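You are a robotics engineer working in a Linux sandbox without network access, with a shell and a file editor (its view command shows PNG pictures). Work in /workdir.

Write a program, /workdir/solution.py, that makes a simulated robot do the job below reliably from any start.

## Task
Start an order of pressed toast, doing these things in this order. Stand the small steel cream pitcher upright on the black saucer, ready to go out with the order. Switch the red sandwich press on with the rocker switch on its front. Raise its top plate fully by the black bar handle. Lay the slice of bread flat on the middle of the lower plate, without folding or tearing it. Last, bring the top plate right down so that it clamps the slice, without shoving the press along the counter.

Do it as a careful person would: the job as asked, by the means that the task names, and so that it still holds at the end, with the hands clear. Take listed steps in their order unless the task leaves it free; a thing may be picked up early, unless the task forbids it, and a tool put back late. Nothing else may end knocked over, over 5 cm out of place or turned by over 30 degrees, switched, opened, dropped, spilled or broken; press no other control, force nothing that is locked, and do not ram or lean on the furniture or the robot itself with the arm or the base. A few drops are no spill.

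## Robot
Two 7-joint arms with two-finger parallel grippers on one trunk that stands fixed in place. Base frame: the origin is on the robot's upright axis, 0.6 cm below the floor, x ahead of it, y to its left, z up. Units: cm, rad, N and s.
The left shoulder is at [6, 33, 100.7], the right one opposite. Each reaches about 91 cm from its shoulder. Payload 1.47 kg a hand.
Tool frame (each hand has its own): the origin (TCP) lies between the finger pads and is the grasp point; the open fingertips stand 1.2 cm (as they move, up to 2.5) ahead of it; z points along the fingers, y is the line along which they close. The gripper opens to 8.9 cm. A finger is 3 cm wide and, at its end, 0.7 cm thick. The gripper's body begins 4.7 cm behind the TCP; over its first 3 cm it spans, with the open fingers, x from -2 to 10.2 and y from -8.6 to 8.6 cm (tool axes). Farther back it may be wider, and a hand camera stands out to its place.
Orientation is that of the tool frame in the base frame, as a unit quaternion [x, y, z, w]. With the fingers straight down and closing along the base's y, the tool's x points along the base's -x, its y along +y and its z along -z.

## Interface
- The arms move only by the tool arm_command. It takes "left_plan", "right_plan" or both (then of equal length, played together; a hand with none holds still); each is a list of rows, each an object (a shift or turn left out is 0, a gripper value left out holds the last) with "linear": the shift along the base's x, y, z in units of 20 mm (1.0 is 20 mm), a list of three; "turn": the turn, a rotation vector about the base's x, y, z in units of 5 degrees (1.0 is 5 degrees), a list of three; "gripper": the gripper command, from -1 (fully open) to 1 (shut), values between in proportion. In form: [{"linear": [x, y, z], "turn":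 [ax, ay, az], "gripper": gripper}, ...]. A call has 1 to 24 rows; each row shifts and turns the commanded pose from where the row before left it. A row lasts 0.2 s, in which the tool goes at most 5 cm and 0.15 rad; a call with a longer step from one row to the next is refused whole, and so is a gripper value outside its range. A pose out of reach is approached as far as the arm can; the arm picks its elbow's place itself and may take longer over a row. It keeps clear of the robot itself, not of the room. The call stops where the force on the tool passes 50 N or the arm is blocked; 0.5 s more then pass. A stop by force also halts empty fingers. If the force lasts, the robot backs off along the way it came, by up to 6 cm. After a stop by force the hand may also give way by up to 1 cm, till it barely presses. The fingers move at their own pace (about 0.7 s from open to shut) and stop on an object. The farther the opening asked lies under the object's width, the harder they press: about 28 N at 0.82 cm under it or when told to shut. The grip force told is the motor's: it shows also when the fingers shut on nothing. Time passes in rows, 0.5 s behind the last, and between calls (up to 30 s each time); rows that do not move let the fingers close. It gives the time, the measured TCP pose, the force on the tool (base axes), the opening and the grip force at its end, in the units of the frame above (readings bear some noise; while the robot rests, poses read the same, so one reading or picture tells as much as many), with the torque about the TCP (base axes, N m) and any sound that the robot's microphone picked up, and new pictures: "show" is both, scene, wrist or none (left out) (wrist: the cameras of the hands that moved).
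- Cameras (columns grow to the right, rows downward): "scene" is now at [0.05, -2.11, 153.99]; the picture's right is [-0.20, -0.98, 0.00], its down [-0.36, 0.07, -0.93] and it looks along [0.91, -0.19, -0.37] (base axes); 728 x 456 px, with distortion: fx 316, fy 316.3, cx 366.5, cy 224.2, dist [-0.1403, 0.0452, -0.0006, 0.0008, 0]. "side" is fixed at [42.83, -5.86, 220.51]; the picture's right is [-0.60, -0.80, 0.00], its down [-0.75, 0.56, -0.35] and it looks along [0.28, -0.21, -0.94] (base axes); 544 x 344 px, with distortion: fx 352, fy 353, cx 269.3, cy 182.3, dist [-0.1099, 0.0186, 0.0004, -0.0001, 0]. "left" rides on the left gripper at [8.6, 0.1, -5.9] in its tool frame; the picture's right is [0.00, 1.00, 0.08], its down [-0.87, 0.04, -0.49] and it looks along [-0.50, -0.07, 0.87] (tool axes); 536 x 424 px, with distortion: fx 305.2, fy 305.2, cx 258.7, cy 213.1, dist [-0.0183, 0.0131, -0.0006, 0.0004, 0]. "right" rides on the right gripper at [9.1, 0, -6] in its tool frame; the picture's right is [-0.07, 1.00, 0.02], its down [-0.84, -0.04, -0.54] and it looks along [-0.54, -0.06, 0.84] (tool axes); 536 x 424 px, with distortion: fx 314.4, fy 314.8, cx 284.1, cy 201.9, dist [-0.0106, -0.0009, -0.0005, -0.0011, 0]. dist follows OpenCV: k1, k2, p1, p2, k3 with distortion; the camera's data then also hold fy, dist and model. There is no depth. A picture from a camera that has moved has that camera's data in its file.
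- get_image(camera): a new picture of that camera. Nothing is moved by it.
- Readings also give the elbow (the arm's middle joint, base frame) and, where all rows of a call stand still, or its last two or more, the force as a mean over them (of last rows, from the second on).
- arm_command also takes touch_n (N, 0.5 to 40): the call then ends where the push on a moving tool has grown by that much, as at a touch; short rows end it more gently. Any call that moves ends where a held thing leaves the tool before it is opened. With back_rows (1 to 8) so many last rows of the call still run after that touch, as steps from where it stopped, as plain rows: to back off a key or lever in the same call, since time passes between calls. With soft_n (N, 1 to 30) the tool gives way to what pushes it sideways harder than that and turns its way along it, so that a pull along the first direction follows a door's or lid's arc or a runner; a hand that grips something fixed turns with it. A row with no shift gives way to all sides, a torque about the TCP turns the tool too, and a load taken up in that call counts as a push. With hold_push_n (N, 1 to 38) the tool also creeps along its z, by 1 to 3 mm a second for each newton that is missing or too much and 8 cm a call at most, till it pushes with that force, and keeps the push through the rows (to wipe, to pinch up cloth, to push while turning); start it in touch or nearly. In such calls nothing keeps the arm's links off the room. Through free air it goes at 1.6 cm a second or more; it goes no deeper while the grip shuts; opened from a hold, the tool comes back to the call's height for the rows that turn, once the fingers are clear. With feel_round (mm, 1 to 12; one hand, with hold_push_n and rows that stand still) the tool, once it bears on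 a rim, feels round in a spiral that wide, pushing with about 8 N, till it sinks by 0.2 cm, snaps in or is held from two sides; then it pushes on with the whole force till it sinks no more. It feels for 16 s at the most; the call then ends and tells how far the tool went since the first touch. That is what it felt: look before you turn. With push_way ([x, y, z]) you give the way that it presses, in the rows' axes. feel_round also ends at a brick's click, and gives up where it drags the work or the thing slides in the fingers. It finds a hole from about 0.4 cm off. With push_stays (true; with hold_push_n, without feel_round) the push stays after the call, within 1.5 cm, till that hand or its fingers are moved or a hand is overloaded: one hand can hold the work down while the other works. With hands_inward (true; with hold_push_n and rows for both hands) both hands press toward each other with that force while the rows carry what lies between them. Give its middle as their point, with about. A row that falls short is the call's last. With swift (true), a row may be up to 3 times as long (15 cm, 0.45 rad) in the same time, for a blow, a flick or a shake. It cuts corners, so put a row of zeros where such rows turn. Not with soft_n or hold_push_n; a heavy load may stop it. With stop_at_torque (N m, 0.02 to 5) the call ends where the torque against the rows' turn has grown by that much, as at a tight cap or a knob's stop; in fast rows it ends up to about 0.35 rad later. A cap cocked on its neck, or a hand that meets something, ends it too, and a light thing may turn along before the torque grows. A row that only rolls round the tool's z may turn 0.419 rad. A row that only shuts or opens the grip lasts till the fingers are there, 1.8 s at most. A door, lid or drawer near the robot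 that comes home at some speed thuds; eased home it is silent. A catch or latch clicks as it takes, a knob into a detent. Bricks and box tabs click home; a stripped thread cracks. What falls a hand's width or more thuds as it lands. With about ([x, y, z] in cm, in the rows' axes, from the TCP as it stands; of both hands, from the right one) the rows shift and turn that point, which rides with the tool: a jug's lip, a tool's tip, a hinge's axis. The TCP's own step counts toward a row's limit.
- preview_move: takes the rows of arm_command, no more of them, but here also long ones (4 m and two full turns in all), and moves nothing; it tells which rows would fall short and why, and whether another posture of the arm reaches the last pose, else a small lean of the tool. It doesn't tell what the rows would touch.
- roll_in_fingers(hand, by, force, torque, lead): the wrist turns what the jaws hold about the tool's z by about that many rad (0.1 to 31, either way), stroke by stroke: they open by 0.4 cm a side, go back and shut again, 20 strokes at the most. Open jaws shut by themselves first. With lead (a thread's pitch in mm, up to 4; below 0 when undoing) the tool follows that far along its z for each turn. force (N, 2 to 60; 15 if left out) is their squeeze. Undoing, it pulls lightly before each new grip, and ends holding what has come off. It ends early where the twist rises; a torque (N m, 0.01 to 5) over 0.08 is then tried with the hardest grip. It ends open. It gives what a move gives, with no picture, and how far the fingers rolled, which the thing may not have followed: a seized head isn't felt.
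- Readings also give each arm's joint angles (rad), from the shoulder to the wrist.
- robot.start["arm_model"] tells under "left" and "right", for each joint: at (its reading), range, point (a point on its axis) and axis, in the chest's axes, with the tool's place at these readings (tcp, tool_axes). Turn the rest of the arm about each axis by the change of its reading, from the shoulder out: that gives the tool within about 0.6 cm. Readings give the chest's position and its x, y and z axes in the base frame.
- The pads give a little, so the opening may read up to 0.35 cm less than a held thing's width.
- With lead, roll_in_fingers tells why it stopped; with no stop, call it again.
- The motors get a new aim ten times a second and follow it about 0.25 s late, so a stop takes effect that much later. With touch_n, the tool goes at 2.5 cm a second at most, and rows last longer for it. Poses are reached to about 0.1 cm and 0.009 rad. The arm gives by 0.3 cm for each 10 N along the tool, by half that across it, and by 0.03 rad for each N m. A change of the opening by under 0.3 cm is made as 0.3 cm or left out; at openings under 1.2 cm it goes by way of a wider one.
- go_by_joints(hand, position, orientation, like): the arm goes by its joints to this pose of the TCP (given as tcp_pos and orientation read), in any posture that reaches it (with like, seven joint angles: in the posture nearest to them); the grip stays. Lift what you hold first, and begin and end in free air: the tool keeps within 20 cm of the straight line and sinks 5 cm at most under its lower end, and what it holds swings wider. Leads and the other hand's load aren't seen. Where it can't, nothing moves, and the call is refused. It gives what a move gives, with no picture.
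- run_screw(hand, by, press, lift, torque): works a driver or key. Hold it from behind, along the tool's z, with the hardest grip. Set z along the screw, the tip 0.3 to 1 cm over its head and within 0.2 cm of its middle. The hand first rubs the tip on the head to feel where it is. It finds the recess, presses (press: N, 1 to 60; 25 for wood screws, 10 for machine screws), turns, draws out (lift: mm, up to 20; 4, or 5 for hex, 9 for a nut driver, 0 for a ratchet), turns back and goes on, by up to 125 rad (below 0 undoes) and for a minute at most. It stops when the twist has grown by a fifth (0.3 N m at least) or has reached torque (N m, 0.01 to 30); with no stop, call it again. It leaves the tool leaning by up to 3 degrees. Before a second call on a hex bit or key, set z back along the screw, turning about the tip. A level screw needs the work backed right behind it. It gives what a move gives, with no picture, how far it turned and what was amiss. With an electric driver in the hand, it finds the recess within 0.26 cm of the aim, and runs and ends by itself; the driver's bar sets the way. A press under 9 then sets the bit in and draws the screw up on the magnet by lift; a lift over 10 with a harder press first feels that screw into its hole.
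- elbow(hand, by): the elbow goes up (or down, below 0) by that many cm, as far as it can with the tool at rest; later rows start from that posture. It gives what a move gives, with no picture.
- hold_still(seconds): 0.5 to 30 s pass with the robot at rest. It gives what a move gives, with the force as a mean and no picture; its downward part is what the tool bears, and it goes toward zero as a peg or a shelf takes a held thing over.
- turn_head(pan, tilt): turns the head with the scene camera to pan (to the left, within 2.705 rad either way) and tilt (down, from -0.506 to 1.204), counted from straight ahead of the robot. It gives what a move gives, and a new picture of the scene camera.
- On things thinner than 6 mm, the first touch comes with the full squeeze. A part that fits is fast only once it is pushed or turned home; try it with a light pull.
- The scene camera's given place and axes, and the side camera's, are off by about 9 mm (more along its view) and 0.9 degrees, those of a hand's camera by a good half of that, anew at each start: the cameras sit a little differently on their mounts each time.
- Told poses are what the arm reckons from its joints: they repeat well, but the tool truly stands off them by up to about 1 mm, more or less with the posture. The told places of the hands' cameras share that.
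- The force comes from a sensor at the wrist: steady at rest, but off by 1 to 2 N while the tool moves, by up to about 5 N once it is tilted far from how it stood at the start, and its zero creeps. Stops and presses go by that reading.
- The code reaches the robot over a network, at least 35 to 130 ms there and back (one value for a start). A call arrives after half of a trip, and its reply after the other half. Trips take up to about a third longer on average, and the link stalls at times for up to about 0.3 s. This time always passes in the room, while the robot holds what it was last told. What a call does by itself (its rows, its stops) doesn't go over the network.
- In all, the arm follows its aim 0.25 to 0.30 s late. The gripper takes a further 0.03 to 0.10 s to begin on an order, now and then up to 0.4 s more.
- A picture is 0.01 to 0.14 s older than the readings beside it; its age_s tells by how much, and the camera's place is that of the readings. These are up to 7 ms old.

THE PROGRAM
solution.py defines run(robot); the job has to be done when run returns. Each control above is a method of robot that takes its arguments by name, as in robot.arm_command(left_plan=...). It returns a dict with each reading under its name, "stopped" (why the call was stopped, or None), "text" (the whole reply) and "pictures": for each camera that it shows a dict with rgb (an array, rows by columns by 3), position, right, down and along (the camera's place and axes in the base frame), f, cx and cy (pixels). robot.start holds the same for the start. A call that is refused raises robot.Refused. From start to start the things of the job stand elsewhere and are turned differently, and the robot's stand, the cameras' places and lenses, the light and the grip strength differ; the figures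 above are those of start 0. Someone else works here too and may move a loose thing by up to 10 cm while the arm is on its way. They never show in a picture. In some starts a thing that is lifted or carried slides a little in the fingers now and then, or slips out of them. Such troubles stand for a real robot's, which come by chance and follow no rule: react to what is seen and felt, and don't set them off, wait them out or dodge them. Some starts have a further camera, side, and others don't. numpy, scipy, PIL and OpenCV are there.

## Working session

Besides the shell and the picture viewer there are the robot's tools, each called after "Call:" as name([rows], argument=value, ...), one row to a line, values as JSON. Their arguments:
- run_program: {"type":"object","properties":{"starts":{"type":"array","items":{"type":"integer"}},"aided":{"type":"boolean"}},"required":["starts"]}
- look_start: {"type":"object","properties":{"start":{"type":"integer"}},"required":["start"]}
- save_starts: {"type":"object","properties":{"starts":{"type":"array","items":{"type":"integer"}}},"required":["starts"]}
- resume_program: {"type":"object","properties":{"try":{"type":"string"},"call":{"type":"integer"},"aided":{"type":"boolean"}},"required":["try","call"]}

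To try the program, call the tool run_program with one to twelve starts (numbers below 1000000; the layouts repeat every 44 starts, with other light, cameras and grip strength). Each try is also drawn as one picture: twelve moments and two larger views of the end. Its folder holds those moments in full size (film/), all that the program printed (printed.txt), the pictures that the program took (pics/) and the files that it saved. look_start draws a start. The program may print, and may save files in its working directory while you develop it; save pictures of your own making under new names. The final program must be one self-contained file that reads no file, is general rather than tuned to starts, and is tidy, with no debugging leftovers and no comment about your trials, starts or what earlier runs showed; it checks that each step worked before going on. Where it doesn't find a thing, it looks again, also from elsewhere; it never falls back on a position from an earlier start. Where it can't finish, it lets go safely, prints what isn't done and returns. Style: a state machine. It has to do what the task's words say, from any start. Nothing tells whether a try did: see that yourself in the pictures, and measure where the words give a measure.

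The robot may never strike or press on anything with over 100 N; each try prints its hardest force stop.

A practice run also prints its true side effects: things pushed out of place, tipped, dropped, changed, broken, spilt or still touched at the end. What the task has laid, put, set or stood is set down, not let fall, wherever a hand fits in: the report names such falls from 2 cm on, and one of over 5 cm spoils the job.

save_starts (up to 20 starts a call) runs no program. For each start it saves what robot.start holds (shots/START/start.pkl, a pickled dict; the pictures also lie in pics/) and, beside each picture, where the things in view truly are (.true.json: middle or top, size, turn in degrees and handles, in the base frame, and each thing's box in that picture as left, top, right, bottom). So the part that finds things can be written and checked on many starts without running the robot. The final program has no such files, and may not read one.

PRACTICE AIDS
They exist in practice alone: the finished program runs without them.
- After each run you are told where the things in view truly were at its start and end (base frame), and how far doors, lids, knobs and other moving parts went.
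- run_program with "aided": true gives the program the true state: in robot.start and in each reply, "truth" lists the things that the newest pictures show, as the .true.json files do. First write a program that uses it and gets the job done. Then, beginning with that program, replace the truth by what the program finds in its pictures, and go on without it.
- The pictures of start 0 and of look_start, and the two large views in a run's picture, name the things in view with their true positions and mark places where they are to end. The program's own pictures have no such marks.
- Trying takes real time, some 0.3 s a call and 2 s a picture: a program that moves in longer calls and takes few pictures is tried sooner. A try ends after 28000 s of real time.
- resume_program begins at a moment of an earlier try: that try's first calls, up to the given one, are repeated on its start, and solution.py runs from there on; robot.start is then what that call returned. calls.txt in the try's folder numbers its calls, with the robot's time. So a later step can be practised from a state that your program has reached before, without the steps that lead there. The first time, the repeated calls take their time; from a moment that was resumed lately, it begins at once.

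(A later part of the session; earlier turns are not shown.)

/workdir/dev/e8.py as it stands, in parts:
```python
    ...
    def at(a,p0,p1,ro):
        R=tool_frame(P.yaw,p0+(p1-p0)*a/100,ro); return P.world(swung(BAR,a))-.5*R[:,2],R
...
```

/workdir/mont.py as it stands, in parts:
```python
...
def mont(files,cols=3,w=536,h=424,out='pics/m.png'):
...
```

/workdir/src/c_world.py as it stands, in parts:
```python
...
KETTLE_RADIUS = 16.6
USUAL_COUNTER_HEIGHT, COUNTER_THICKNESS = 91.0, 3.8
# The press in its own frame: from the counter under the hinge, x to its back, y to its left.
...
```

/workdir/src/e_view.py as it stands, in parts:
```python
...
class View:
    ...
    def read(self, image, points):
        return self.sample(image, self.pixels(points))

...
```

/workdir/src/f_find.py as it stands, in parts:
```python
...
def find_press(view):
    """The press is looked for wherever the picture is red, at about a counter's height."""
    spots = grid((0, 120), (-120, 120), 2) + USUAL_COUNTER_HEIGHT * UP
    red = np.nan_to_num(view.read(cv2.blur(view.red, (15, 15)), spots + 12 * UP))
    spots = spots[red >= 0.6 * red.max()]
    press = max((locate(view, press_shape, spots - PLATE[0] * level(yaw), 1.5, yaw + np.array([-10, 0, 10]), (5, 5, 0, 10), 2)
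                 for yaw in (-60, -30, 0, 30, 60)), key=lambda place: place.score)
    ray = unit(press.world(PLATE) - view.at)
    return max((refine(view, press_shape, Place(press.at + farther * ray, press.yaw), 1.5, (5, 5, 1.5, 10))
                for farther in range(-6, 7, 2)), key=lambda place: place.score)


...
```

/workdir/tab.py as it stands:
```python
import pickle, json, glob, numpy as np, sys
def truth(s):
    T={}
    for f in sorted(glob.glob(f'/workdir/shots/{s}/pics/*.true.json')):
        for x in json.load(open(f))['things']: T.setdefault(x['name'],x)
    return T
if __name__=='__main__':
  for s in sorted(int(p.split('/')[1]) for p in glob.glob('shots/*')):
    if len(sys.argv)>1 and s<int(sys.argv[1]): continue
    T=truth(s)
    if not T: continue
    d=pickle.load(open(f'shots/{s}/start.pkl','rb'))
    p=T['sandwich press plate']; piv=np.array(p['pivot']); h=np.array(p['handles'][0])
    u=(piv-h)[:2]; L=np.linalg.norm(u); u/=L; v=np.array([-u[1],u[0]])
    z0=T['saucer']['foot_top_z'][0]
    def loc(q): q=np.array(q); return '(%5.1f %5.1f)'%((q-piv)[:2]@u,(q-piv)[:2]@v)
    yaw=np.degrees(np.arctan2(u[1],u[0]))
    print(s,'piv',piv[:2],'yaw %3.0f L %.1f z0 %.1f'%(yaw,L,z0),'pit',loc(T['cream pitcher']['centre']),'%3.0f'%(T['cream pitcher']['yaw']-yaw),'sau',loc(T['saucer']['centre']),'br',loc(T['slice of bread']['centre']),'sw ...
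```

```bash
cd /workdir && cat src/h_job.py dev/dbg.py mk.sh
```

```text
# ---------------------------------------------------------------- the job

HAND_CAMERA = np.array([8.8, 0.0, -6.0])
SHUT_TIPS = np.array([(x, y, lead(0)) for x in (-1.5, 1.5) for y in (-0.7, 0.7)])
BAR_FREE, BAR_CAGED, BAR_HELD = 4.2, 2.7, 1.8
BREAD_PUSHED, BREAD_FREE, BREAD_HELD, BREAD_LOOSE = 4.5, 4.0, 0.8, 2.2
OVERHANG = 3.2


def by_lower_tip(tip, heading, pitch, roll, opening):
    """The pose of a hand on its side whose lower finger has the end of its pad at that point."""
    axes = tool_frame(heading, pitch, roll)
    return tip - axes @ (0, np.sign(roll) * opening / 2, lead(opening)), axes


def in_sight(eye, target, solids):
    line = target + np.linspace(0.1, 1, 20)[:, None] * (eye - target)
    return all(solid(line).min() > 0.4 for solid in solids.values())


def apart(a, b):
    return float(np.linalg.norm((a.at - b.at)[:2]))


def around(place, far, step):
    return place.at + grid((-far, far), (-far, far), step)


class Job:
    """The state machine. Each state does a piece of the work, checks it and names the next state."""

    STEPS = ("the pitcher is not on the saucer", "the press is not switched on", "the top plate was not raised",
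             "the slice is not on the lower plate", "the top plate is not down on the slice")
    PATIENCE = 5

    def __init__(self, robot):
        self.body = Body(robot)
        self.eyes = Eyes(self.body)
        self.kitchen = Kitchen()
        self.gaze = np.array(robot.start["head pan, tilt"])
        self.visits = {}
        self.done = 0

    def run(self):
        state = self.survey
        state = resumed(self) or state #DBG
        while state and self.visits.get(state, 0) < self.PATIENCE:
            self.visits[state] = self.visits.get(state, 0) + 1
            entered(self,state) #DBG
            try:
                state = state()
            except (Trouble, self.body.robot.Refused) as trouble:
                print(f"{state.__name__}: {trouble}")
        if state:
            print("Not done: " + "; ".join(self.STEPS[self.done:]) + ".")
        else:
            print("Done: the pitcher is on the saucer, and the press is on and shut on the slice.")

    # ------------------------------------------------------------ looking

    def overview(self):
        """Pictures from the head, with the arms out of the way: straight at the work first, then round it."""
        if self.body.busy:
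            self.body.park(self.kitchen.solids())
        for aside in ((0, 0), (0.35, 0), (-0.35, 0), (0, 0.3)):
            there = np.abs(self.gaze + aside - self.body.now["head pan, tilt"]).max() < 0.03
            yield self.eyes.head(None if there else self.gaze + aside)

    def seek(self, name, find, enough):
        for view in self.overview():
            place = find(view)
            found(name,place) #DBG
            if place.score > enough:
                return place
        raise Trouble(f"the {name} is not to be seen")

    def look_at(self, target, distance, hands=HANDS):
        """A picture from a hand's camera, from well above the target."""
        ways = []
        for aside, down, farther in itertools.product(range(-90, 91, 15), (80, 70, 60, 50), (0, 5)):
            heading = self.kitchen.counter.yaw + aside
            axes = tool_frame(heading, down - 22)
            eye = target - (distance + farther) * tool_frame(heading, down)[:, 2]
            ways.append((abs(aside) / 200 + abs(down - 72) / 30 + farther / 30, [(eye - axes @ HAND_CAMERA, axes)], (aside, down)))
        return self.eyes.hand(self.body.choose(ways, [(OPEN, self.kitchen.solids(), ())], hands)[0])

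    def beside_press(self, depth, along, step):
        """Spots on the counter: so far in from its edge, and so far to the left of the press."""
        counter = self.kitchen.counter
        return counter.world(grid(depth, counter.local(self.kitchen.press.world(PLATE))[1] + np.array(along), step))

    def find_obstacles(self, view):
        kitchen = self.kitchen
        kitchen.kettle = locate(view, kettle_shape, self.beside_press((30, 52), (20, 70), 1.5), 1.2)
        bowl = locate(view, bowl_shape, self.beside_press((3, 35), (-55, -18), 1), 0.8)
        kitchen.bowl = bowl if bowl.score > 0.4 else None
        found('kettle',kitchen.kettle); found('bowl',bowl) #DBG

    def find_saucer(self, view):
        return locate(view, saucer_shape, self.beside_press((2, 42), (15, 75), 1.2), 1)

    def find_pitcher(self, view, spots=None):
        """The pitcher stands on the counter or, somewhat higher, on the saucer."""
        spots = self.beside_press((2, 45), (12, 70), 0.7) if spots is None else spots
        spots[:, 2] = self.kitchen.height + SAUCER_FLOOR * (np.linalg.norm((spots - self.kitchen.saucer.at)[:, :2], axis=1) < 6)
        pitcher = locate(view, pitcher_shape, spots, 0.5)
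        pitcher.yaw = find_ear(view, pitcher)
        pitcher.axes = turn(UP, pitcher.yaw)
        return pitcher

    def find_bread(self, view, spots=None):
        """The slice lies on the counter or on the lower plate."""
        spots = self.beside_press((-1, 40), (-15, 65), 1.1) if spots is None else spots
        spots[:, 2] = self.kitchen.height + PLATE[2] * self.over_plate(spots)
        bread = locate(view, bread_shape, spots, 0.7, np.arange(0, 180, 22.5), (3, 3, 0, 15))
        return measure_bread(view, bread) if bread.score > 0.3 else bread

    def over_plate(self, points):
        return (np.abs(self.kitchen.press.local(points) - PLATE)[..., :2] < (11, 15)).all(-1)

    def measure_press(self, free_height=0.0):
        press = self.kitchen.press
        view = self.look_at(press.world((-17, 0, 10)), 32)
        press = locate(view, press_shape, around(press, 12, 1.2), 1, press.yaw + np.arange(-24, 25, 6), (3, 3, free_height, 10))
        found('press',press) #DBG
        if press.score < 0.5:
            raise Trouble("the hand's camera does not find the press")
        return press

    # ------------------------------------------------------------ states

    def survey(self):
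        """Finds the press and the room round it, and takes the arms out of the head's view."""
        kitchen = self.kitchen
        for view in self.overview():
            press = find_press(view)
            counter = find_counter(view, press)
            found('press',press); found('counter',counter) #DBG
            if press.score > 0.3 and counter.score > 0.4:
                break
        else:
            raise Trouble("the press is not to be seen")
        kitchen.press, kitchen.counter = press, counter
        self.find_obstacles(view)
        kitchen.saucer = self.find_saucer(view)
        for hand in HANDS:
            self.body.settle(hand, kitchen.solids(), view.at, self.beside_press((0, 61), (-35, 56), 30))
        sight = self.beside_press((20, 21), (12, 13), 1)[0] - view.at
        self.gaze = np.array([np.arctan2(sight[1], sight[0]), np.arcsin(-unit(sight)[2]) - 0.1])
        return self.align

    def align(self):
        """Measures the press with a hand's camera, and corrects the head's camera by it."""
        kitchen, eyes = self.kitchen, self.eyes
        eyes.as_seen = eyes.as_it_is
        view = next(self.overview())
        seen = kitchen.press = find_press(view)
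        found('press',seen) #DBG
        kitchen.counter = find_counter(view, seen)
        self.find_obstacles(view)
        press = self.measure_press(free_height=2.0)
        if apart(press, seen) > 5:
            raise Trouble("the cameras disagree about the press")
        eyes.as_seen, eyes.as_it_is, kitchen.press = seen, press, press
        eyes.correct(view)
        kitchen.counter = find_counter(view, press)
        self.find_obstacles(view)
        kitchen.saucer = self.find_saucer(view)
        kitchen.pitcher, kitchen.bread = self.find_pitcher(view), self.find_bread(view)
        return self.feel_counter

    def feel_counter(self):
        """Touches the counter's top and its front edge, at a free spot near the slice."""
        kitchen, body, counter = self.kitchen, self.body, self.kitchen.counter
        slice_x, slice_y, _ = counter.local(kitchen.bread.at)
        inward, ways = counter.axes[:, 0], []
        for along, aside, pitch, roll in itertools.product(range(-36, 37, 6), (-30, 0, 30), (50, 65), (90, -90)):
            if np.hypot(along, slice_x - 2.5) > 12:
                axes = tool_frame(counter.yaw + aside, pitch, roll)
                tips = SHUT_TIPS @ axes.T
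                foremost = (tips @ inward).max() * inward + tips[:, 2].min() * UP
                poses = [(counter.world((x, slice_y + along, z)) - foremost, axes)
                         for x, z in ((1, 8), (2.5, 1.2), (-2, 1.2), (-2, -1.6), (-2, 8))]
                ways.append((abs(along) / 40 + abs(aside) / 100, poses, (along, aside, pitch)))
        hand, poses, _ = body.choose(ways, [(0, kitchen.solids(), ())] * 5)
        try:
            body.move(hand, poses[1:2], step=2)
            top = self.touch(hand, -UP, 2.4)
            body.move(hand, poses[1:4], step=1.5)
            edge = self.touch(hand, inward, 4)
            body.move(hand, poses[3:4])
        finally:
            body.glide(hand, poses[4:])
        rise = top[2] - kitchen.height
        print('   felt',top[2],rise,counter.local(edge)) #DBG
        if rise > 0.7:
            kitchen.bread = self.seek("slice", self.find_bread, 0.5)
            raise Trouble("something lay under the fingers")
        counter.at = counter.world((counter.local(edge)[0], 0, rise))
        kitchen.press = Place(kitchen.press.at + rise * UP, kitchen.press.yaw)
        return self.move_pitcher

    def touch(self, hand, way, far):
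        """Goes that way with shut fingers till they touch; gives their leading corner."""
        body = self.body
        if not body.glide(hand, body.shifted(hand, far * way), step=0.17, touch_n=2.5):
            raise Trouble("the fingers touched nothing")
        position, axes = body.pose(hand)
        tips = position + SHUT_TIPS @ axes.T
        return tips[(tips @ way).argmax()]

    def move_pitcher(self):
        """Takes the pitcher by its body and stands it on the saucer."""
        kitchen, body = self.kitchen, self.body
        if self.visits[self.move_pitcher] > 1 or min(kitchen.saucer.score, kitchen.pitcher.score) < 0.35:
            kitchen.saucer = self.seek("saucer", self.find_saucer, 0.35)
            kitchen.pitcher = self.seek("pitcher", self.find_pitcher, 0.35)
        pitcher, saucer, ways = kitchen.pitcher, kitchen.saucer, []
        carried = SAUCER_HEIGHT + 1.2
        lift = (kitchen.height + carried - pitcher.at[2]) * UP + 0.1 * (saucer.at - pitcher.at) * (1, 1, 0)
        for aside, pitch, height in itertools.product(range(-90, 91, 10), range(30, 91, 10), (6.5, 7.2)):
            axes = tool_frame(kitchen.counter.yaw + aside, pitch)
            start, end, back = pitcher.at + height * UP, saucer.at + (height + SAUCER_FLOOR) * UP, 6 * UP - 3 * axes[:, 2]
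            stops = (start + back, start, start + lift, saucer.at + (height + carried) * UP, end, end + back)
            ear = abs(level(pitcher.yaw) @ axes[:, 1])
            ways.append((abs(pitch - 45) / 100 + 3 * ear ** 8, [(stop, axes) for stop in stops], (aside, pitch, height)))
        solids, others = kitchen.solids(), kitchen.solids(without=("pitcher", "ear"))
        hand, poses, note = body.choose(ways, [(OPEN, solids, ()), (OPEN, solids, ("pitcher",))] + [(OPEN, others, ())] * 4)
        for _ in range(2):
            seen = self.find_pitcher(self.eyes.hand(hand), around(pitcher, 4, 0.4))
            found('pitcher',seen) #DBG
            if seen.score < 0.35 or apart(seen, pitcher) > 2 or abs(wrap(seen.yaw - pitcher.yaw)) > 30:
                raise Trouble("the pitcher is not where it was")
            break
        shift = (seen.at - pitcher.at) * (1, 1, 0)
        above, at, lifted = [(position + shift, axes) for position, axes in poses[:3]]
        if body.glide(hand, [above, at], step=0.5, touch_n=4):
            body.glide(hand, [above])
            raise Trouble("the fingers met something on the way to the pitcher")
        body.grip(hand, 5.5)
        try:
            self.check_hold(hand, 6.0, 8.0)
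            body.move(hand, [lifted], step=0.8)
            body.move(hand, poses[3:4], step=1.2)
            self.check_hold(hand, 6.0, 8.0)
            view = self.eyes.hand(hand, empty=False)
            view.hide(body.pose(hand)[0] + np.array([-4, -1, 1.5])[:, None] * UP, [4.0] * 3)
            seen = locate(view, saucer_shape, around(saucer, 4, 0.6), 0.6)
            found('saucer',seen) #DBG
            if seen.score < 0.15 or apart(seen, saucer) > 3:
                body.move(hand, [lifted], step=1.2)
                raise Trouble("the saucer is not where it was")
            body.move(hand, body.shifted(hand, (seen.at - saucer.at) * (1, 1, 0)), step=0.6)
            kitchen.saucer = seen
        finally:
            if body.opening(hand) > 5.8:
                body.glide(hand, body.shifted(hand, -(carried + 1) * UP), step=0.2, touch_n=3)
            kitchen.pitcher = Place((*body.pose(hand)[0][:2], kitchen.height + SAUCER_FLOOR), pitcher.yaw)
            body.grip(hand, OPEN)
            body.glide(hand, body.shifted(hand, above[0] - at[0]), step=1.2)
        view = self.eyes.hand(hand)
        kitchen.saucer = locate(view, saucer_shape, around(kitchen.saucer, 4, 0.6), 0.6)
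        kitchen.pitcher = self.find_pitcher(view, around(kitchen.pitcher, 3, 0.4))
        found('saucer',kitchen.saucer); found('pitcher',kitchen.pitcher) #DBG
        if min(kitchen.saucer.score, kitchen.pitcher.score) < 0.25 or apart(kitchen.saucer, kitchen.pitcher) > 2:
            raise Trouble("the pitcher does not stand in the middle of the saucer")
        self.done = 1
        return self.switch_on

    def check_hold(self, hand, least, most):
        if not least < self.body.opening(hand) < most:
            raise Trouble("the fingers do not hold what they should")

    def switch_on(self):
        """Pushes the lower half of the rocker with the corner of a fingertip, harder each time, till the lamp is lit."""
        kitchen, body = self.kitchen, self.body
        press = kitchen.press = self.measure_press()
        inward, solids, ways = press.axes[:, 0], kitchen.solids(), []
        screens = {name: solids[name] for name in ("bar", "right stay", "left stay", "top plate")}
        for aside, pitch, roll in itertools.product(range(-60, 61, 10), range(20, 51, 5), range(-120, 121, 15)):
            axes = tool_frame(press.yaw + aside, pitch, roll)
            tips = SHUT_TIPS @ axes.T
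            second, first = np.argsort(tips @ inward)[-2:]
            touching = press.world(ROCKER) - tips[first]
            away = touching - inward - 7 * axes[:, 2]
            if (tips[first] - tips[second]) @ inward > 0.3 and in_sight(away + axes @ HAND_CAMERA, press.world(LAMP), screens):
                ways.append((0, [(away, axes), (touching - 0.6 * inward, axes), (touching + 0.2 * inward, axes)], (aside, pitch, roll)))
< truncated lines 288-298 >
...light")

    def bar_pose(self, angle, side, low, high, roll, skew, short):
        """The pose of a hand that has one finger under the bar and one over it."""
        press = self.kitchen.press
        axes = tool_frame(press.yaw, low + (high - low) * angle / FULLY_RAISED, roll) @ turn((0, 1, 0), skew)
        return press.world(swung(BAR + (0, side, 0), angle)) - short * axes[:, 2], axes

    def bar_ways(self, start, end):
        """Ways to take the bar at one angle of the top plate and to bring it to another, and their stages."""
        angles, ways = np.linspace(start, end, 5), []
        for style in itertools.product((0, -5, 5), (20, 35, 50), (-15, 0, 10, 25, 40), (90, -90), (0, -20, 20, -40, 40), (0.5, 1.4)):
            side, low, high, _, skew, short = style
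            poses = [self.bar_pose(angle, *style) for angle in angles]
            before, after = [(position - 7 * axes[:, 2], axes) for position, axes in (poses[0], poses[-1])]
            ways.append(((low - high + abs(skew) + 3 * abs(side)) / 100 + 2 * short, [before, *poses, after], style))
        solids = self.kitchen.solids
        return ways, ([(BAR_FREE, solids(start), ()), (BAR_FREE, solids(start), ("bar",))]
                      + [(BAR_CAGED, solids(max(a, b)), ("bar",)) for a, b in zip(angles, angles[1:])]
                      + [(BAR_FREE, solids(end), ("bar",))])

    def swing_plate(self, start, end):
        """Swings the top plate by its bar: loosely caged where its weight bears on the lower finger, held above that."""
        body = self.body
        hand, poses, style = body.choose(*self.bar_ways(start, end))

        def swing(a, b):
            body.move(hand, [self.bar_pose(angle, *style) for angle in np.linspace(a, b, int(abs(b - a) / 2.6) + 2)[1:]])
            print('   swung',b,body.force(hand)@self.kitchen.press.axes@turn((0,1,0),b),body.opening(hand)) #DBG

        try:
            body.move(hand, poses[1:2], step=0.5, touch_n=6)
            body.grip(hand, BAR_HELD)
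            self.check_hold(hand, 2.0, 2.6)
            for a, b in ((start, 60), (60, end)):
                opening = BAR_HELD if max(a, b) > 60 else BAR_CAGED
                if (a, opening) != (start, BAR_HELD):
                    body.grip(hand, opening)
                swing(a, b)
        finally:
            body.grip(hand, BAR_FREE)
            body.glide(hand, body.shifted(hand, -7 * body.aim[hand][1][:, 2]), step=1.5)
        self.kitchen.raised = FULLY_RAISED * (end > start)

    def see_plate(self):
        """Tells from the head how far the top plate stands raised."""
        view, kitchen = next(self.overview()), self.kitchen
        fits = {angle: refine(view, lambda v, p: press_shape(v, p, angle)[angle > 0:], kitchen.press, 1.5, (1, 1, 1, 0)).score
                for angle in (0.0, FULLY_RAISED)}
        print('   plate',fits) #DBG
        kitchen.raised = max(fits, key=fits.get)
        return view

    def raise_plate(self):
        """Past the upright the plate leans back onto its stop, should the arm not reach all the way."""
        end = next((end for end in (99.5, 95, 91) if self.body.plan(*self.bar_ways(0, end))), 88)
        self.swing_plate(0, end)
        view = self.see_plate()
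        if not self.kitchen.raised:
            raise Trouble("the top plate does not stand open")
        self.done = 3
        return self.find_slice

    def find_slice(self):
        bread = self.kitchen.bread = self.seek("slice", self.find_bread, 0.5)
        return self.check_slice if self.over_plate(bread.at) else self.slide_to_edge

    def slide(self, goals, forward):
        """Slides the slice to one of these (cost, place) with two fingertips resting on it that far ahead of its middle."""
        kitchen, body, bread = self.kitchen, self.body, self.kitchen.bread
        solids, ways = kitchen.solids(), []

        def poses_for(start, goal, heading, pitch):
            spin = turn(UP, wrap(start.yaw - goal.yaw, 180))
            axes = tool_frame(heading, pitch)
            offset = forward + (BREAD_THICKNESS - 0.25 + 1.2 * cos(pitch)) * UP - lead(BREAD_PUSHED) * axes[:, 2]
            first, last = (start.at + spin @ offset, spin @ axes), (goal.at + offset, axes)
            return [(first[0] - 12 * first[1][:, 2], first[1]), first, last, (last[0] - 12 * axes[:, 2], axes)]

        for (cost, goal), heading, pitch in itertools.product(goals, kitchen.counter.yaw + np.arange(-180, 180, 30), (90, 75, 60)):
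            ways.append((cost + (90 - pitch) / 20 + abs(sin(heading - kitchen.counter.yaw)), poses_for(bread, goal, heading, pitch), (goal, heading, pitch)))
        hand, _, style = body.choose(ways, [(BREAD_PUSHED, solids, ("counter", "press"))] * 4)
        seen = self.find_bread(self.eyes.hand(hand), around(bread, 5, 0.8))
        found('slice',seen) #DBG
        if seen.score < 0.5 or apart(seen, bread) > 2.5 or abs(wrap(seen.yaw - bread.yaw, 90)) > 20:
            raise Trouble("the slice is not where it was")
        poses = poses_for(Place(seen.at, bread.yaw + wrap(seen.yaw - bread.yaw, 90)), *style)
        try:
            body.move(hand, [poses[0], (poses[1][0] + 1.5 * UP, poses[1][1])], step=2.5)
            body.move(hand, poses[1:3], step=1, swing=0.1)
            print('   slid',body.force(hand)) #DBG
        finally:
            body.glide(hand, body.shifted(hand, UP) + body.shifted(hand, poses[3][0] - poses[2][0]), step=2.5)
        kitchen.bread = self.find_bread(self.eyes.hand(hand), around(style[0], 5, 0.8))
        found('slice',kitchen.bread) #DBG
        if kitchen.bread.score < 0.5 or apart(kitchen.bread, style[0]) > 1.5:
            raise Trouble("the slice did not follow the fingers")

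    def carry_ways(self, bread):
        """Ways to pinch the slice where it overhangs the edge and to lay it on the plate, and their stages."""
        kitchen, counter = self.kitchen, self.kitchen.counter
        depth, along, _ = counter.local(bread.at)
        half = bread.half[int(abs(wrap(bread.yaw - counter.yaw, 180)) > 45)]
        ways = []
        for aside, pitch, roll, turned in itertools.product(range(-45, 46, 15), (20, 25, 30), (90, -90), range(-75, 76, 15)):
            heading, laying = counter.yaw + aside, kitchen.press.yaw + turned
            ahead, onward, under = level(heading), level(laying), (0.1 + 3.2 * sin(pitch)) * UP
            tip = counter.world((-0.25 - 1.5 * abs(sin(aside)), along - 2.5 * sin(aside), 0))
            middle = (bread.at - tip) @ turn(UP, heading) + (0.4, 0, 0)
            free = middle[0] + half * (1 + 0.3 * abs(sin(2 * aside)))
            far_edge = kitchen.press.world(PLATE) - turn(UP, laying) @ middle + free * onward

            def lowered(slope, opening=BREAD_HELD, shift=0):
                return by_lower_tip(far_edge + free * (sin(slope) * UP - cos(slope) * onward) + shift,
                                    laying, np.interp(slope, (6, 68), (39, 55)), roll, opening)

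            poses = [by_lower_tip(tip - 4 * ahead + 8 * UP, heading, 35, roll, BREAD_FREE),
                     by_lower_tip(tip - 4.5 * ahead - under, heading, pitch, roll, BREAD_FREE),
                     by_lower_tip(tip - under, heading, pitch, roll, BREAD_FREE),
                     by_lower_tip(tip + 0.5 * UP + 0.6 * ahead, heading, pitch, roll, BREAD_HELD),
                     by_lower_tip(tip + (free + 1.5) * UP + 3.5 * ahead, heading, 60, roll, BREAD_HELD),
                     by_lower_tip(tip + (free + 8) * UP + 9 * counter.axes[:, 0], heading, 58, roll, BREAD_HELD),
                     lowered(68, shift=2.5 * UP), lowered(68), lowered(48), lowered(27), lowered(6),
                     lowered(6, BREAD_LOOSE), lowered(6, BREAD_LOOSE, -3.5 * onward), lowered(6, BREAD_LOOSE, 8 * UP - 6.5 * onward)]
            ways.append(((aside / 25) ** 2 + abs(pitch - 22) / 30 + abs(turned - aside) / 150, poses, (aside, pitch, roll, turned)))
        solids = kitchen.solids()
        return ways, ([(BREAD_FREE, solids, ("counter",))] * 3 + [(BREAD_HELD, solids, ("counter", "press"))] * 8
                      + [(BREAD_LOOSE, solids, ("press",))] * 3)

    def slide_to_edge(self):
        """The slice is too limp to be taken across; it is slid partly over the edge, to be taken by its faces."""
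        kitchen, counter = self.kitchen, self.kitchen.counter
        if self.visits[self.slide_to_edge] > 1:
            kitchen.bread = self.seek("slice", self.find_bread, 0.5)
        bread, solids, goals = kitchen.bread, kitchen.solids(), []
        for along, side in itertools.product((0, -3, 3, -6, 6), (0, 1)):
            goal = Place(counter.world((bread.half[side] - OVERHANG, counter.local(bread.at)[1] + along, 0)), counter.yaw + 90 * side)
            goal.half, spin = bread.half, wrap(goal.yaw - bread.yaw, 180)
            crusts = np.array([Place(bread.at + part * (goal.at - bread.at), bread.yaw + part * spin).world(slab(UP, bread.half, 1.5))
                               for part in np.linspace(0.2, 1, 9)])
            gap = min(solids[name](crusts).min() for name in ("press", "saucer"))
            plans = self.body.plan(*self.carry_ways(goal)) if abs(spin) < 60 else []
            if plans:
                goals.append((plans[0][0] + abs(along) / 20 + abs(spin) / 60 + 2 * np.exp(-gap), goal))
        self.slide(goals, 1.0 * counter.axes[:, 0])
        return self.lay_slice

    def lay_slice(self):
        """Pinches the overhang, lifts the slice till it hangs, lands its far edge on the plate and lowers the rest."""
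        kitchen, body = self.kitchen, self.body
        hand, poses, _ = body.choose(*self.carry_ways(kitchen.bread))
        body.move(hand, poses[1:2], step=1.5)
        body.glide(hand, poses[2:3], step=0.5, touch_n=4)
        peek(self,hand,'under') #DBG
        body.glide(hand, poses[3:4], step=0.6, opening=BREAD_HELD)
        body.grip(hand, BREAD_HELD)
        peek(self,hand,'shut') #DBG
        body.move(hand, poses[4:5], step=1, swing=0.08)
        peek(self,hand,'up') #DBG
        body.move(hand, poses[5:7], step=2)
        peek(self,hand,'over') #DBG
        body.move(hand, poses[7:11], step=0.8)
        body.glide(hand, poses[11:12], opening=BREAD_LOOSE)
        body.glide(hand, poses[12:13], step=0.6)
        body.glide(hand, poses[13:], step=2)
        return self.check_slice

    def check_slice(self):
        """Sees that the slice lies spread out in the middle of the plate, and slides it there if it is off."""
        kitchen = self.kitchen
        middle = Place(kitchen.press.world(PLATE))
        bread = self.find_bread(self.look_at(middle.at, 24, [self.body.busy] if self.body.busy else HANDS), around(middle, 12, 0.9))
        found('slice',bread) #DBG
        if bread.score < 0.5 or not self.over_plate(bread.at):
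            return self.find_slice
        kitchen.bread = bread
        if apart(bread, middle) > 1.6:
            self.slide([(0, Place(middle.at, bread.yaw))], np.zeros(3))
            return self.check_slice
        self.done = 4
        return self.lower_plate

    def lower_plate(self):
        self.swing_plate(FULLY_RAISED, 1.3)
        self.see_plate()
        if self.kitchen.raised:
            raise Trouble("the top plate still stands open")
        self.done = 5
        return None


def run(robot):
    Job(robot).run()


import time, pickle, os
np.set_printoptions(precision=2,suppress=True,linewidth=170)
D=dict(T={},n=0,state='',t0=time.time(),calls=0)
Place.__repr__=lambda p:'<%s %.1f>'%(p.at.round(2),p.yaw)
_call=Body.call
def _c(s,control,**k):
    r=_call(s,control,**k); D['calls']+=1
    for x in r.get('truth') or []: D['T'][x['name']]=x
    if r.get('stopped'): print('   stopped:',r['stopped'][:160],[s.force(h) for h in HANDS if h+'_plan' in k])
    for l in r['text'].split('\n'):
        if 'sound' in l.lower() or 'hear' in l.lower(): print('   ',l[:100])
    return r
Body.call=_c
def keep(view,cam,body):
    D['n']+=1
    pickle.dump(dict(position=view.at,right=view.axes[0],down=view.axes[1],along=view.axes[2],f=view.focal[0],fy=view.focal[1],cx=view.centre[0],cy=view.centre[1],dist=view.distortion,rgb=view.rgb.astype(np.uint8),shown=view.shown>0,truth=dict(D['T']),
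        pose=body.pose(cam) if cam in HANDS else None,opening=body.opening(cam) if cam in HANDS else None,K=plain(D['job'].kitchen)),open('v%02d_%s_%s.pkl'%(D['n'],D['state'],cam),'wb'))
def plain(o): return {k:(('P',v.at,v.yaw,v.score,v.half) if isinstance(v,Place) else v) for k,v in vars(o).items() if k not in('body','robot','arms','now','eyes','kitchen','visits','aim')}
def unplain(o,d):
    for k,v in d.items():
        if isinstance(v,tuple) and isinstance(v[0],str) and v[0]=='P': p=Place(v[1],v[2]); p.score,p.half=v[3:]; v=p
        setattr(o,k,v)
def true_place(name):
    T=D['T']; t=T.get({'press':'sandwich press plate','pitcher':'cream pitcher','slice':'slice of bread'}.get(name,name))
    if not t: return None
    if name=='press': return Place(np.array(t['pivot'])-HINGE,bearing(t['axis'])-90 if t['now']>30 else bearing(np.subtract(t['pivot'],t['handles'][0])))
    if name=='slice': k=np.array(t['corners']); return Place(np.array(t['centre'])-.62*UP,bearing(k[1]-k[0]+k[2]-k[3]))
    return Place(np.r_[t['centre'][:2],t['foot_top_z'][0]]-1.55*level(t['yaw'])*(name=='pitcher'),t['yaw'])
def found(name,p):
    t=true_place(name); print('   found',name,p,'%.2f'%p.score,p.half if p.half is not None else '','err %s %.1f'%(p.at-t.at,wrap(p.yaw-t.yaw,90 if name=='slice' else 360)*(name in('slice','press','pitcher'))) if t else '')
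def entered(job,state):
    D['state']=state.__name__; D['job']=job
    print('==',state.__name__,'call',D['calls'],'t',job.body.now['t'],'real',round(time.time()-D['t0']),flush=True)
    pickle.dump(dict(state=state.__name__,calls=D['calls'],T=D['T'],parts=[plain(o) for o in(job,job.body,job.eyes,job.kitchen)],start={k:job.body.now[k] for k in job.body.now if k not in('pictures','truth')}),open('s%03d.pkl'%D['calls'],'wb'))
def peek(job,hand,tag):
    s=D['state']; D['state']=tag; job.eyes.hand(hand,False); D['state']=s; b=job.body; t=D['T'].get('slice of bread'); p,R=b.pose(hand)
    print('   ',tag,'w',b.opening(hand),'g',b.now[hand+'_grip_force'],'F',b.force(hand),((np.array(t['centre'])-p)@R,job.kitchen.counter.local(t['centre'])) if t else '')
def resumed(job):
    if 'R' not in D: return None
    R=D['R']; D['calls']=R['calls']; D['T']=R['T']
    for o,d in zip((job,job.body,job.eyes,job.kitchen),R['parts']): unplain(o,d)
    return getattr(job,R['state'])
_run=run
def run(robot):
    for x in robot.start.get('truth') or []: D['T'][x['name']]=x
    if 'arm_model' not in robot.start:
        D['R']=pickle.load(open('/workdir/resume.pkl','rb')); robot.start={**D['R']['start'],**robot.start}
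    _run(robot)
#!/bin/bash
cd /workdir; for f in src/*.py; do cat $f | sed -e :a -e '/^\n*$/{$d;N;ba' -e '}'; echo; echo; done > solution.py; cat dev/dbg.py "$@" >> solution.py; python3 -m py_compile solution.py; date
```

```bash
cd /workdir && cat lib.py dry.py t.py fake.py last.sh mont.py; ls; ls shots runs 2>/dev/null
```

```text
import glob
for _f in sorted(glob.glob('/workdir/src/*.py')): exec(compile(open(_f).read(),_f,'exec'))
import pickle, json, sys, time
from mont import mont
from tab import truth
from dev.cam import load
def start(s): return pickle.load(open(f'/workdir/shots/{s}/start.pkl','rb'))
np.set_printoptions(precision=2,suppress=True,linewidth=170)
CAL11={'left':np.array([.38,-.36,-.1]),'right':np.array([-.4,.37,-.42])}
def v11(f):
    f=glob.glob('/workdir/runs/'+f[:3]+'_start11/v'+f[3:]+'*')[0]; p=pickle.load(open(f,'rb')); v=View(p); v.p=p
    if 'pose' in p:
        v.at=v.at-p['pose'][1]@CAL11['left' if 'left' in f else 'right']; b=hand_balls(p['opening']); v.hide(p['pose'][0]+b[:,:3]@p['pose'][1].T,b[:,3]+.5)
    return v
def draw(v,things,k=2,crop=None):
    im=cv2.resize((255*(v.rgb[:,:,::-1]/255.)**.8*(.6+.4*v.shown[...,None])).astype(np.uint8),None,fx=k,fy=k,interpolation=cv2.INTER_CUBIC)
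    allp=[]
    for P in things:
        for p in (v.pixels(P)+.5)*k:
            if np.abs(p).max()<1e4: cv2.circle(im,tuple(p.astype(int)),1 if k>1.5 else 0,(0,255,0),-1); allp.append(p)
    if crop and allp:
        a=np.clip(np.min(allp,0)-crop,0,np.array(im.shape[1::-1])-10).astype(int); b=np.maximum(np.max(allp,0)+crop,10).astype(int); im=im[a[1]:b[1],a[0]:b[0]]
    return im
def head(s):
    d=start(s); v=View(d['pictures']['scene'])
    for h in HANDS:
        c,r=Arm(d['arm_model'][h],np.array(d['chest position'])).balls(np.array([d[h+'_joint angles']]),OPEN); v.hide(c[0],r+1.2)
    return v
def tplaces(T):
    z0=T['saucer']['foot_top_z'][0]; p=T['sandwich press plate']; o={}
    o['press']=Place(p['pivot'][:2]+[z0],bearing(np.subtract(p['pivot'],p['handles'][0])))
    c=T['cream pitcher']; o['pitcher']=Place(np.r_[c['centre'][:2],z0]-1.55*level(c['yaw']),c['yaw'])
    for n,m in(('saucer','saucer'),('bowl','bowl'),('bread','slice of bread')):
        if m in T: o[n]=Place(T[m]['centre'][:2]+[z0])
    k=np.array(T['slice of bread']['corners']); o['bread'].yaw=bearing(k[1]-k[0]+k[2]-k[3])
    return o
"""Dry run of the planning of all states on the known layouts."""
from lib import *
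from fake import Fake
import os, multiprocessing, io, contextlib
exec(open('/workdir/dev/dbg.py').read())
KK=pickle.load(open('/workdir/kitchens.pkl','rb'))
def one(s):
  out=io.StringIO()
  with contextlib.redirect_stdout(out):
    f=Fake(s); j=Job(f); K=j.kitchen; b=j.body
    for n,(at,yaw) in KK[s].items(): p=Place(at,yaw); p.score=1; setattr(K,n,p)
    K.bread.half=np.array([5.7,5.2]); eye=np.array(f.start['pictures']['scene']['position'])
    class Stop(Exception): pass
    ch=b.choose
    def choose(ways,stages,hands=HANDS):
        h,po,n=ch(ways,stages,hands); b.glide(h,po[1:] or po); j.note=n; raise Stop
    b.choose=choose
    def go(name,fn):
        t=time.process_time(); print(name,end='')
        try: fn()
        except Stop: pass
        except Trouble as e: print(' TROUBLE',e)
        if time.process_time()-t>8: print('   slow',round(time.process_time()-t))
    print('START',s,'counter yaw',round(K.counter.yaw),'robot',K.counter.local((0,0,0))[:2].round())
    for h in HANDS: go('settle',lambda:b.settle(h,K.solids(),eye,j.beside_press((0,61),(-35,56),30)))
    only=os.environ.get('ONLY','')
    def go2(n,fn):
        if not only or n in only: go(n,fn)
    go2('look',j.measure_press); go2('feel',j.feel_counter); j.visits={j.move_pitcher:1,j.slide_to_edge:1}; go2('pitch',j.move_pitcher)
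    K.pitcher=Place(K.saucer.at+.9*UP,K.pitcher.yaw); j.measure_press=lambda:K.press
    go2('switch',j.switch_on); go2('raise',j.raise_plate); K.raised=100; go2('slide',j.slide_to_edge)
    if isinstance(getattr(j,'note',[0])[0],Place): K.bread=j.note[0]; go2('lay',j.lay_slice)
    go2('check',j.check_slice); go2('lower',j.lower_plate); go('park\n',lambda:b.park(K.solids()))
if __name__=='__main__':
    with multiprocessing.Pool(os.cpu_count()) as p:
        for o in p.imap(one,[int(a) for a in sys.argv[1:]] or sorted(KK)): print(o.replace('np.float64','').replace('   chose',''),end='')
from lib import *
KK={}
for s in range(20):
    if s==1: continue
    v=head(s); T=tplaces(truth(s)); P=find_press(v); C=find_counter(v,P); y=C.local(P.world(PLATE))[1]
    Kt=locate(v,kettle_shape,C.world(grid((30,52),(y+20,y+70),1.5)),1.2)
    print(s,(P.at-T['press'].at).round(1),'%.2f %.2f'%(P.score,Kt.score),end=' | ')
    mv=lambda p: Place(T['press'].world(P.local(p.at)),p.yaw+T['press'].yaw-P.yaw)
    T['counter'],T['kettle']=mv(C),mv(Kt); T.setdefault('bowl',Place(T['counter'].world((13,y-26,0)))); KK[s]={n:(p.at,p.yaw) for n,p in T.items()}
pickle.dump(KK,open('kitchens.pkl','wb'))
"""A kinematic stand-in for the robot, to dry-run programs."""
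from lib import *
class Fake:
    class Refused(Exception): pass
    def __init__(s,n):
        s.start=start(n); s.start['truth']=list(truth(n).values()); s.now=dict(s.start); s.calls=0
        s.A={h:Arm(s.start['arm_model'][h],np.array(s.start['chest position'])) for h in HANDS}
    def set(s,h,q):
        p,R=s.A[h].pose(q); s.now.update({h+'_joint angles':q[0].tolist(),h+'_tcp_pos':p[0].tolist(),h+'_orientation':Rotation.from_matrix(R[0]).as_quat().tolist()})
    def go_by_joints(s,hand,position,orientation,like): s.calls+=1; s.set(hand,np.array([like])); return dict(s.now)
    def arm_command(s,**k):
        if "touch_n" in k and k["touch_n"]<5: k={n:v[:len(v)//2] for n,v in k.items() if "plan" in n}
        s.calls+=1
        for h in HANDS:
            if h+'_plan' not in k: continue
            q=np.array([s.now[h+'_joint angles']]); p,R=s.A[h].pose(q)
            for r in k[h+'_plan']:
                p=p+2*np.array(r['linear']); R=Rotation.from_rotvec(np.radians(r['turn'])*5).as_matrix()@R; q,e=s.A[h].follow(q,p,R)
                if 'gripper' in r: s.now[h+'_opening']=(1-r['gripper'])/2*OPEN
            s.set(h,q)
        return dict(s.now)
    def get_image(s,camera): return dict(s.now)
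    def hold_still(s,seconds): return dict(s.now)
    def turn_head(s,pan,tilt): return dict(s.now)
if __name__=='__main__':
    import os; os.makedirs('/tmp/f',exist_ok=True); os.chdir('/tmp/f')
    exec(compile(open('/workdir/solution.py').read(),'/workdir/solution.py','exec')); f=Fake(int(sys.argv[1])); run(f); print(f.calls,'calls')
#!/bin/bash
# last.sh cam n cols w h
cd /workdir; date; d=$(ls -d runs/* | tail -1); python3 mont.py ${3:-4} ${4:-400} ${5:-320} $(ls $d/pics/*_$1.png | tail -$2)
import sys,cv2,numpy as np
def mont(files,cols=3,w=536,h=424,out='pics/m.png'):
    ims=[]
    for f in files:
        im=cv2.imread(f) if isinstance(f,str) else f
        s=min(w/im.shape[1],h/im.shape[0]); im=cv2.resize(im,None,fx=s,fy=s,interpolation=cv2.INTER_AREA if s<1 else cv2.INTER_CUBIC)[:h,:w]
        c=np.zeros((h,w,3),np.uint8); c[:im.shape[0],:im.shape[1]]=im
        if isinstance(f,str): cv2.putText(c,f.split('/')[-1][:-4],(3,14),0,.5,(0,255,255),1)
        ims.append(c)
    while len(ims)%cols: ims.append(np.zeros((h,w,3),np.uint8))
    cv2.imwrite(out,np.vstack([np.hstack(ims[i:i+cols]) for i in range(0,len(ims),cols)]))
if __name__=='__main__':
    mont(sys.argv[4:],*map(int,sys.argv[1:4]))
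__pycache__
dev
dry.py
fake.py
ff.py
he.py
kf.py
kitchens.pkl
last.sh
lib.py
mk.sh
mont.py
pf.py
pics
room.py
runs
shots
show.py
solution.py
src
start0
t.py
tab.py
runs:
002_start11
003_start11
004_start11
005_start11
006_start11
007_start11
008_start11
009_start11
010_start11

shots:
0
1
10
11
12
13
14
15
16
17
18
19
2
3
4
5
6
7
8
9
```

```bash
cd /workdir && sed -n 284,302p src/h_job.py; python3 -c "
from lib import *
mont(['start0/pics/000_scene.png','start0/pics/000_side.png']+[glob.glob('shots/%d/pics/*scene.png'%s)[0] for s in (6,9)],2,728,456)"; ls shots/6/pics
```

```text
            touching = press.world(ROCKER) - tips[first]
            away = touching - inward - 7 * axes[:, 2]
            if (tips[first] - tips[second]) @ inward > 0.3 and in_sight(away + axes @ HAND_CAMERA, press.world(LAMP), screens):
                ways.append((0, [(away, axes), (touching - 0.6 * inward, axes), (touching + 0.2 * inward, axes)], (aside, pitch, roll)))
        hand, poses, _ = body.choose(ways, [(0, solids, ())] + [(0, solids, ("press",))] * 2)
        for push in (4, 8, 13, 19, 27, 36, None):
            if lamp_is_lit(self.eyes.hand(hand), press):
                self.done = 2
                return self.raise_plate
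            if push:
                body.move(hand, poses[1:2], step=1.5)
                body.glide(hand, body.shifted(hand, (1.2 + push / 30) * inward), step=0.08, touch_n=push)
                print('   pushed',push,body.force(hand)@press.axes,(body.pose(hand)[0]-poses[2][0])@press.axes) #DBG
                body.move(hand, poses[1::-1])
        raise Trouble("the lamp does not light")

    def bar_pose(self, angle, side, low, high, roll, skew, short):
        """The pose of a hand that has one finger under the bar and one over it."""
        press = self.kitchen.press
000_left.json
000_left.png
000_left.true.json
000_right.json
000_right.png
000_right.true.json
000_scene.json
000_scene.png
000_scene.true.json
000_side.json
000_side.png
000_side.true.json
```

View /workdir/pics/m.png

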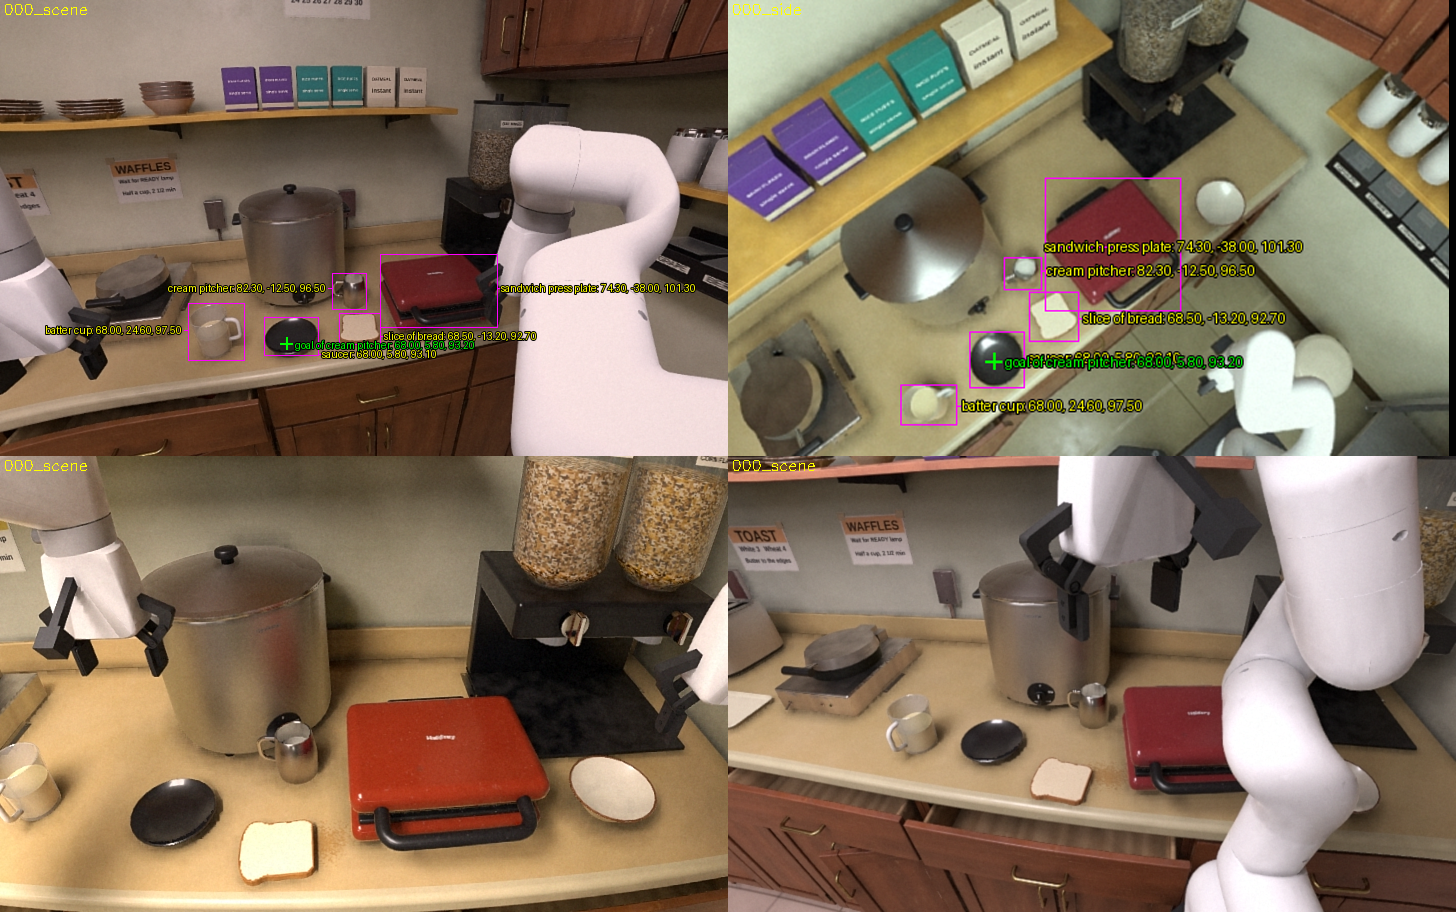

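```bash
cd /workdir && export OMP_NUM_THREADS=1 OPENBLAS_NUM_THREADS=1 && python3 - <<'E'
import re
f='src/f_find.py'; s=open(f).read()
s=s.replace("""                for farther in range(-6, 7, 2)), key=lambda place: place.score)""","""                for farther in range(-6, 7, 2)), key=lambda place: place.score - ((place.at[2] - USUAL_COUNTER_HEIGHT) / 12) ** 2)""")
open(f,'w').write(s)
f='src/c_world.py'; s=open(f).read()
s=s.replace("COUNTER_THICKNESS = 91.0, 3.8","COUNTER_THICKNESS = 91.3, 3.8")
open(f,'w').write(s)
E
time python3 t.py; time python3 dry.py > /tmp/dry.txt 2>&1; cut -c1-90 /tmp/dry.txt | grep -E "START|TROUBLE|no route|slow|Error"
```

```text
0 [ 1.2 -1.3  1.4] 0.54 0.52 | 2 [-0.3 -0.1 -1.4] 0.65 0.56 | 3 [-0.3 -1.7  0.7] 0.67 0.60 | 4 [ 0.2  2.6 -0.5] 0.60 0.55 | 5 [1.  0.4 1.3] 0.62 0.53 | 6 [-1.   0.8 -0.4] 0.60 0.51 | 7 [-0.3 -2.6  0.7] 0.61 0.60 | 8 [ 1.4 -1.  -0.8] 0.58 0.57 | 9 [ 1.3  0.1 -1.2] 0.47 0.39 | 10 [ 2.4  1.3 -0.4] 0.66 0.43 | 11 [-0.2 -0.2  1.3] 0.62 0.54 | 12 [ 0.1 -1.   1. ] 0.56 0.38 | 13 [ 0.5 -0.2 -1.3] 0.56 0.48 | 14 [-0.1 -1.2 -1.9] 0.58 0.55 | 15 [-1.4 -0.1  0.5] 0.57 0.46 | 16 [ 0.2 -0.7 -1.1] 0.61 0.47 | 17 [-0.3 -0.2  0.2] 0.61 0.46 | 18 [ 0.6 -1.4 -0. ] 0.55 0.38 | 19 [0.  2.  0.9] 0.65 0.35 | START 0 counter yaw 3 robot [-56.  64.]
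pitch TROUBLE no hand has a clear way
   slow 10
   slow 8
lower TROUBLE no hand has a clear way
START 2 counter yaw -5 robot [-50.  36.]
   slow 10
START 3 counter yaw 2 robot [-46.  40.]
   slow 8
START 4 counter yaw -39 robot [-55.  38.]
   slow 11
START 5 counter yaw -38 robot [-50.  40.]
pitch TROUBLE no hand has a clear way
   slow 12
START 6 counter yaw 4 robot [-31.  25.]
pitch TROUBLE no hand has a clear way
   slow 16
START 7 counter yaw -5 robot [-45.  20.]
   slow 11
START 8 counter yaw -43 robot [-55.  33.]
   slow 23
START 9 counter yaw -44 robot [-46.  31.]
pitch TROUBLE no hand has a clear way
   slow 14
START 10 counter yaw 4 robot [-45.  38.]
   slow 13
START 11 counter yaw -3 robot [-41.  34.]
   slow 13
START 12 counter yaw 7 robot [-40.  48.]
   slow 14
START 13 counter yaw -2 robot [-51.  26.]
   slow 13
START 14 counter yaw 4 robot [-46.  39.]
pitch TROUBLE no hand has a clear way
   slow 19
START 15 counter yaw -42 robot [-48.  39.]
   slow 13
START 16 counter yaw 6 robot [-51.  35.]
pitch TROUBLE no hand has a clear way
   slow 13
   slow 12
lower TROUBLE no hand has a clear way
START 17 counter yaw -7 robot [-47.  18.]
   slow 14
START 18 counter yaw -48 robot [-52.  33.]
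   slow 11
START 19 counter yaw 41 robot [-48.  65.]
   slow 10
real	0m12.260s
user	0m12.189s
sys	0m0.052s

real	4m21.093s
user	8m31.610s
sys	0m0.550s
```

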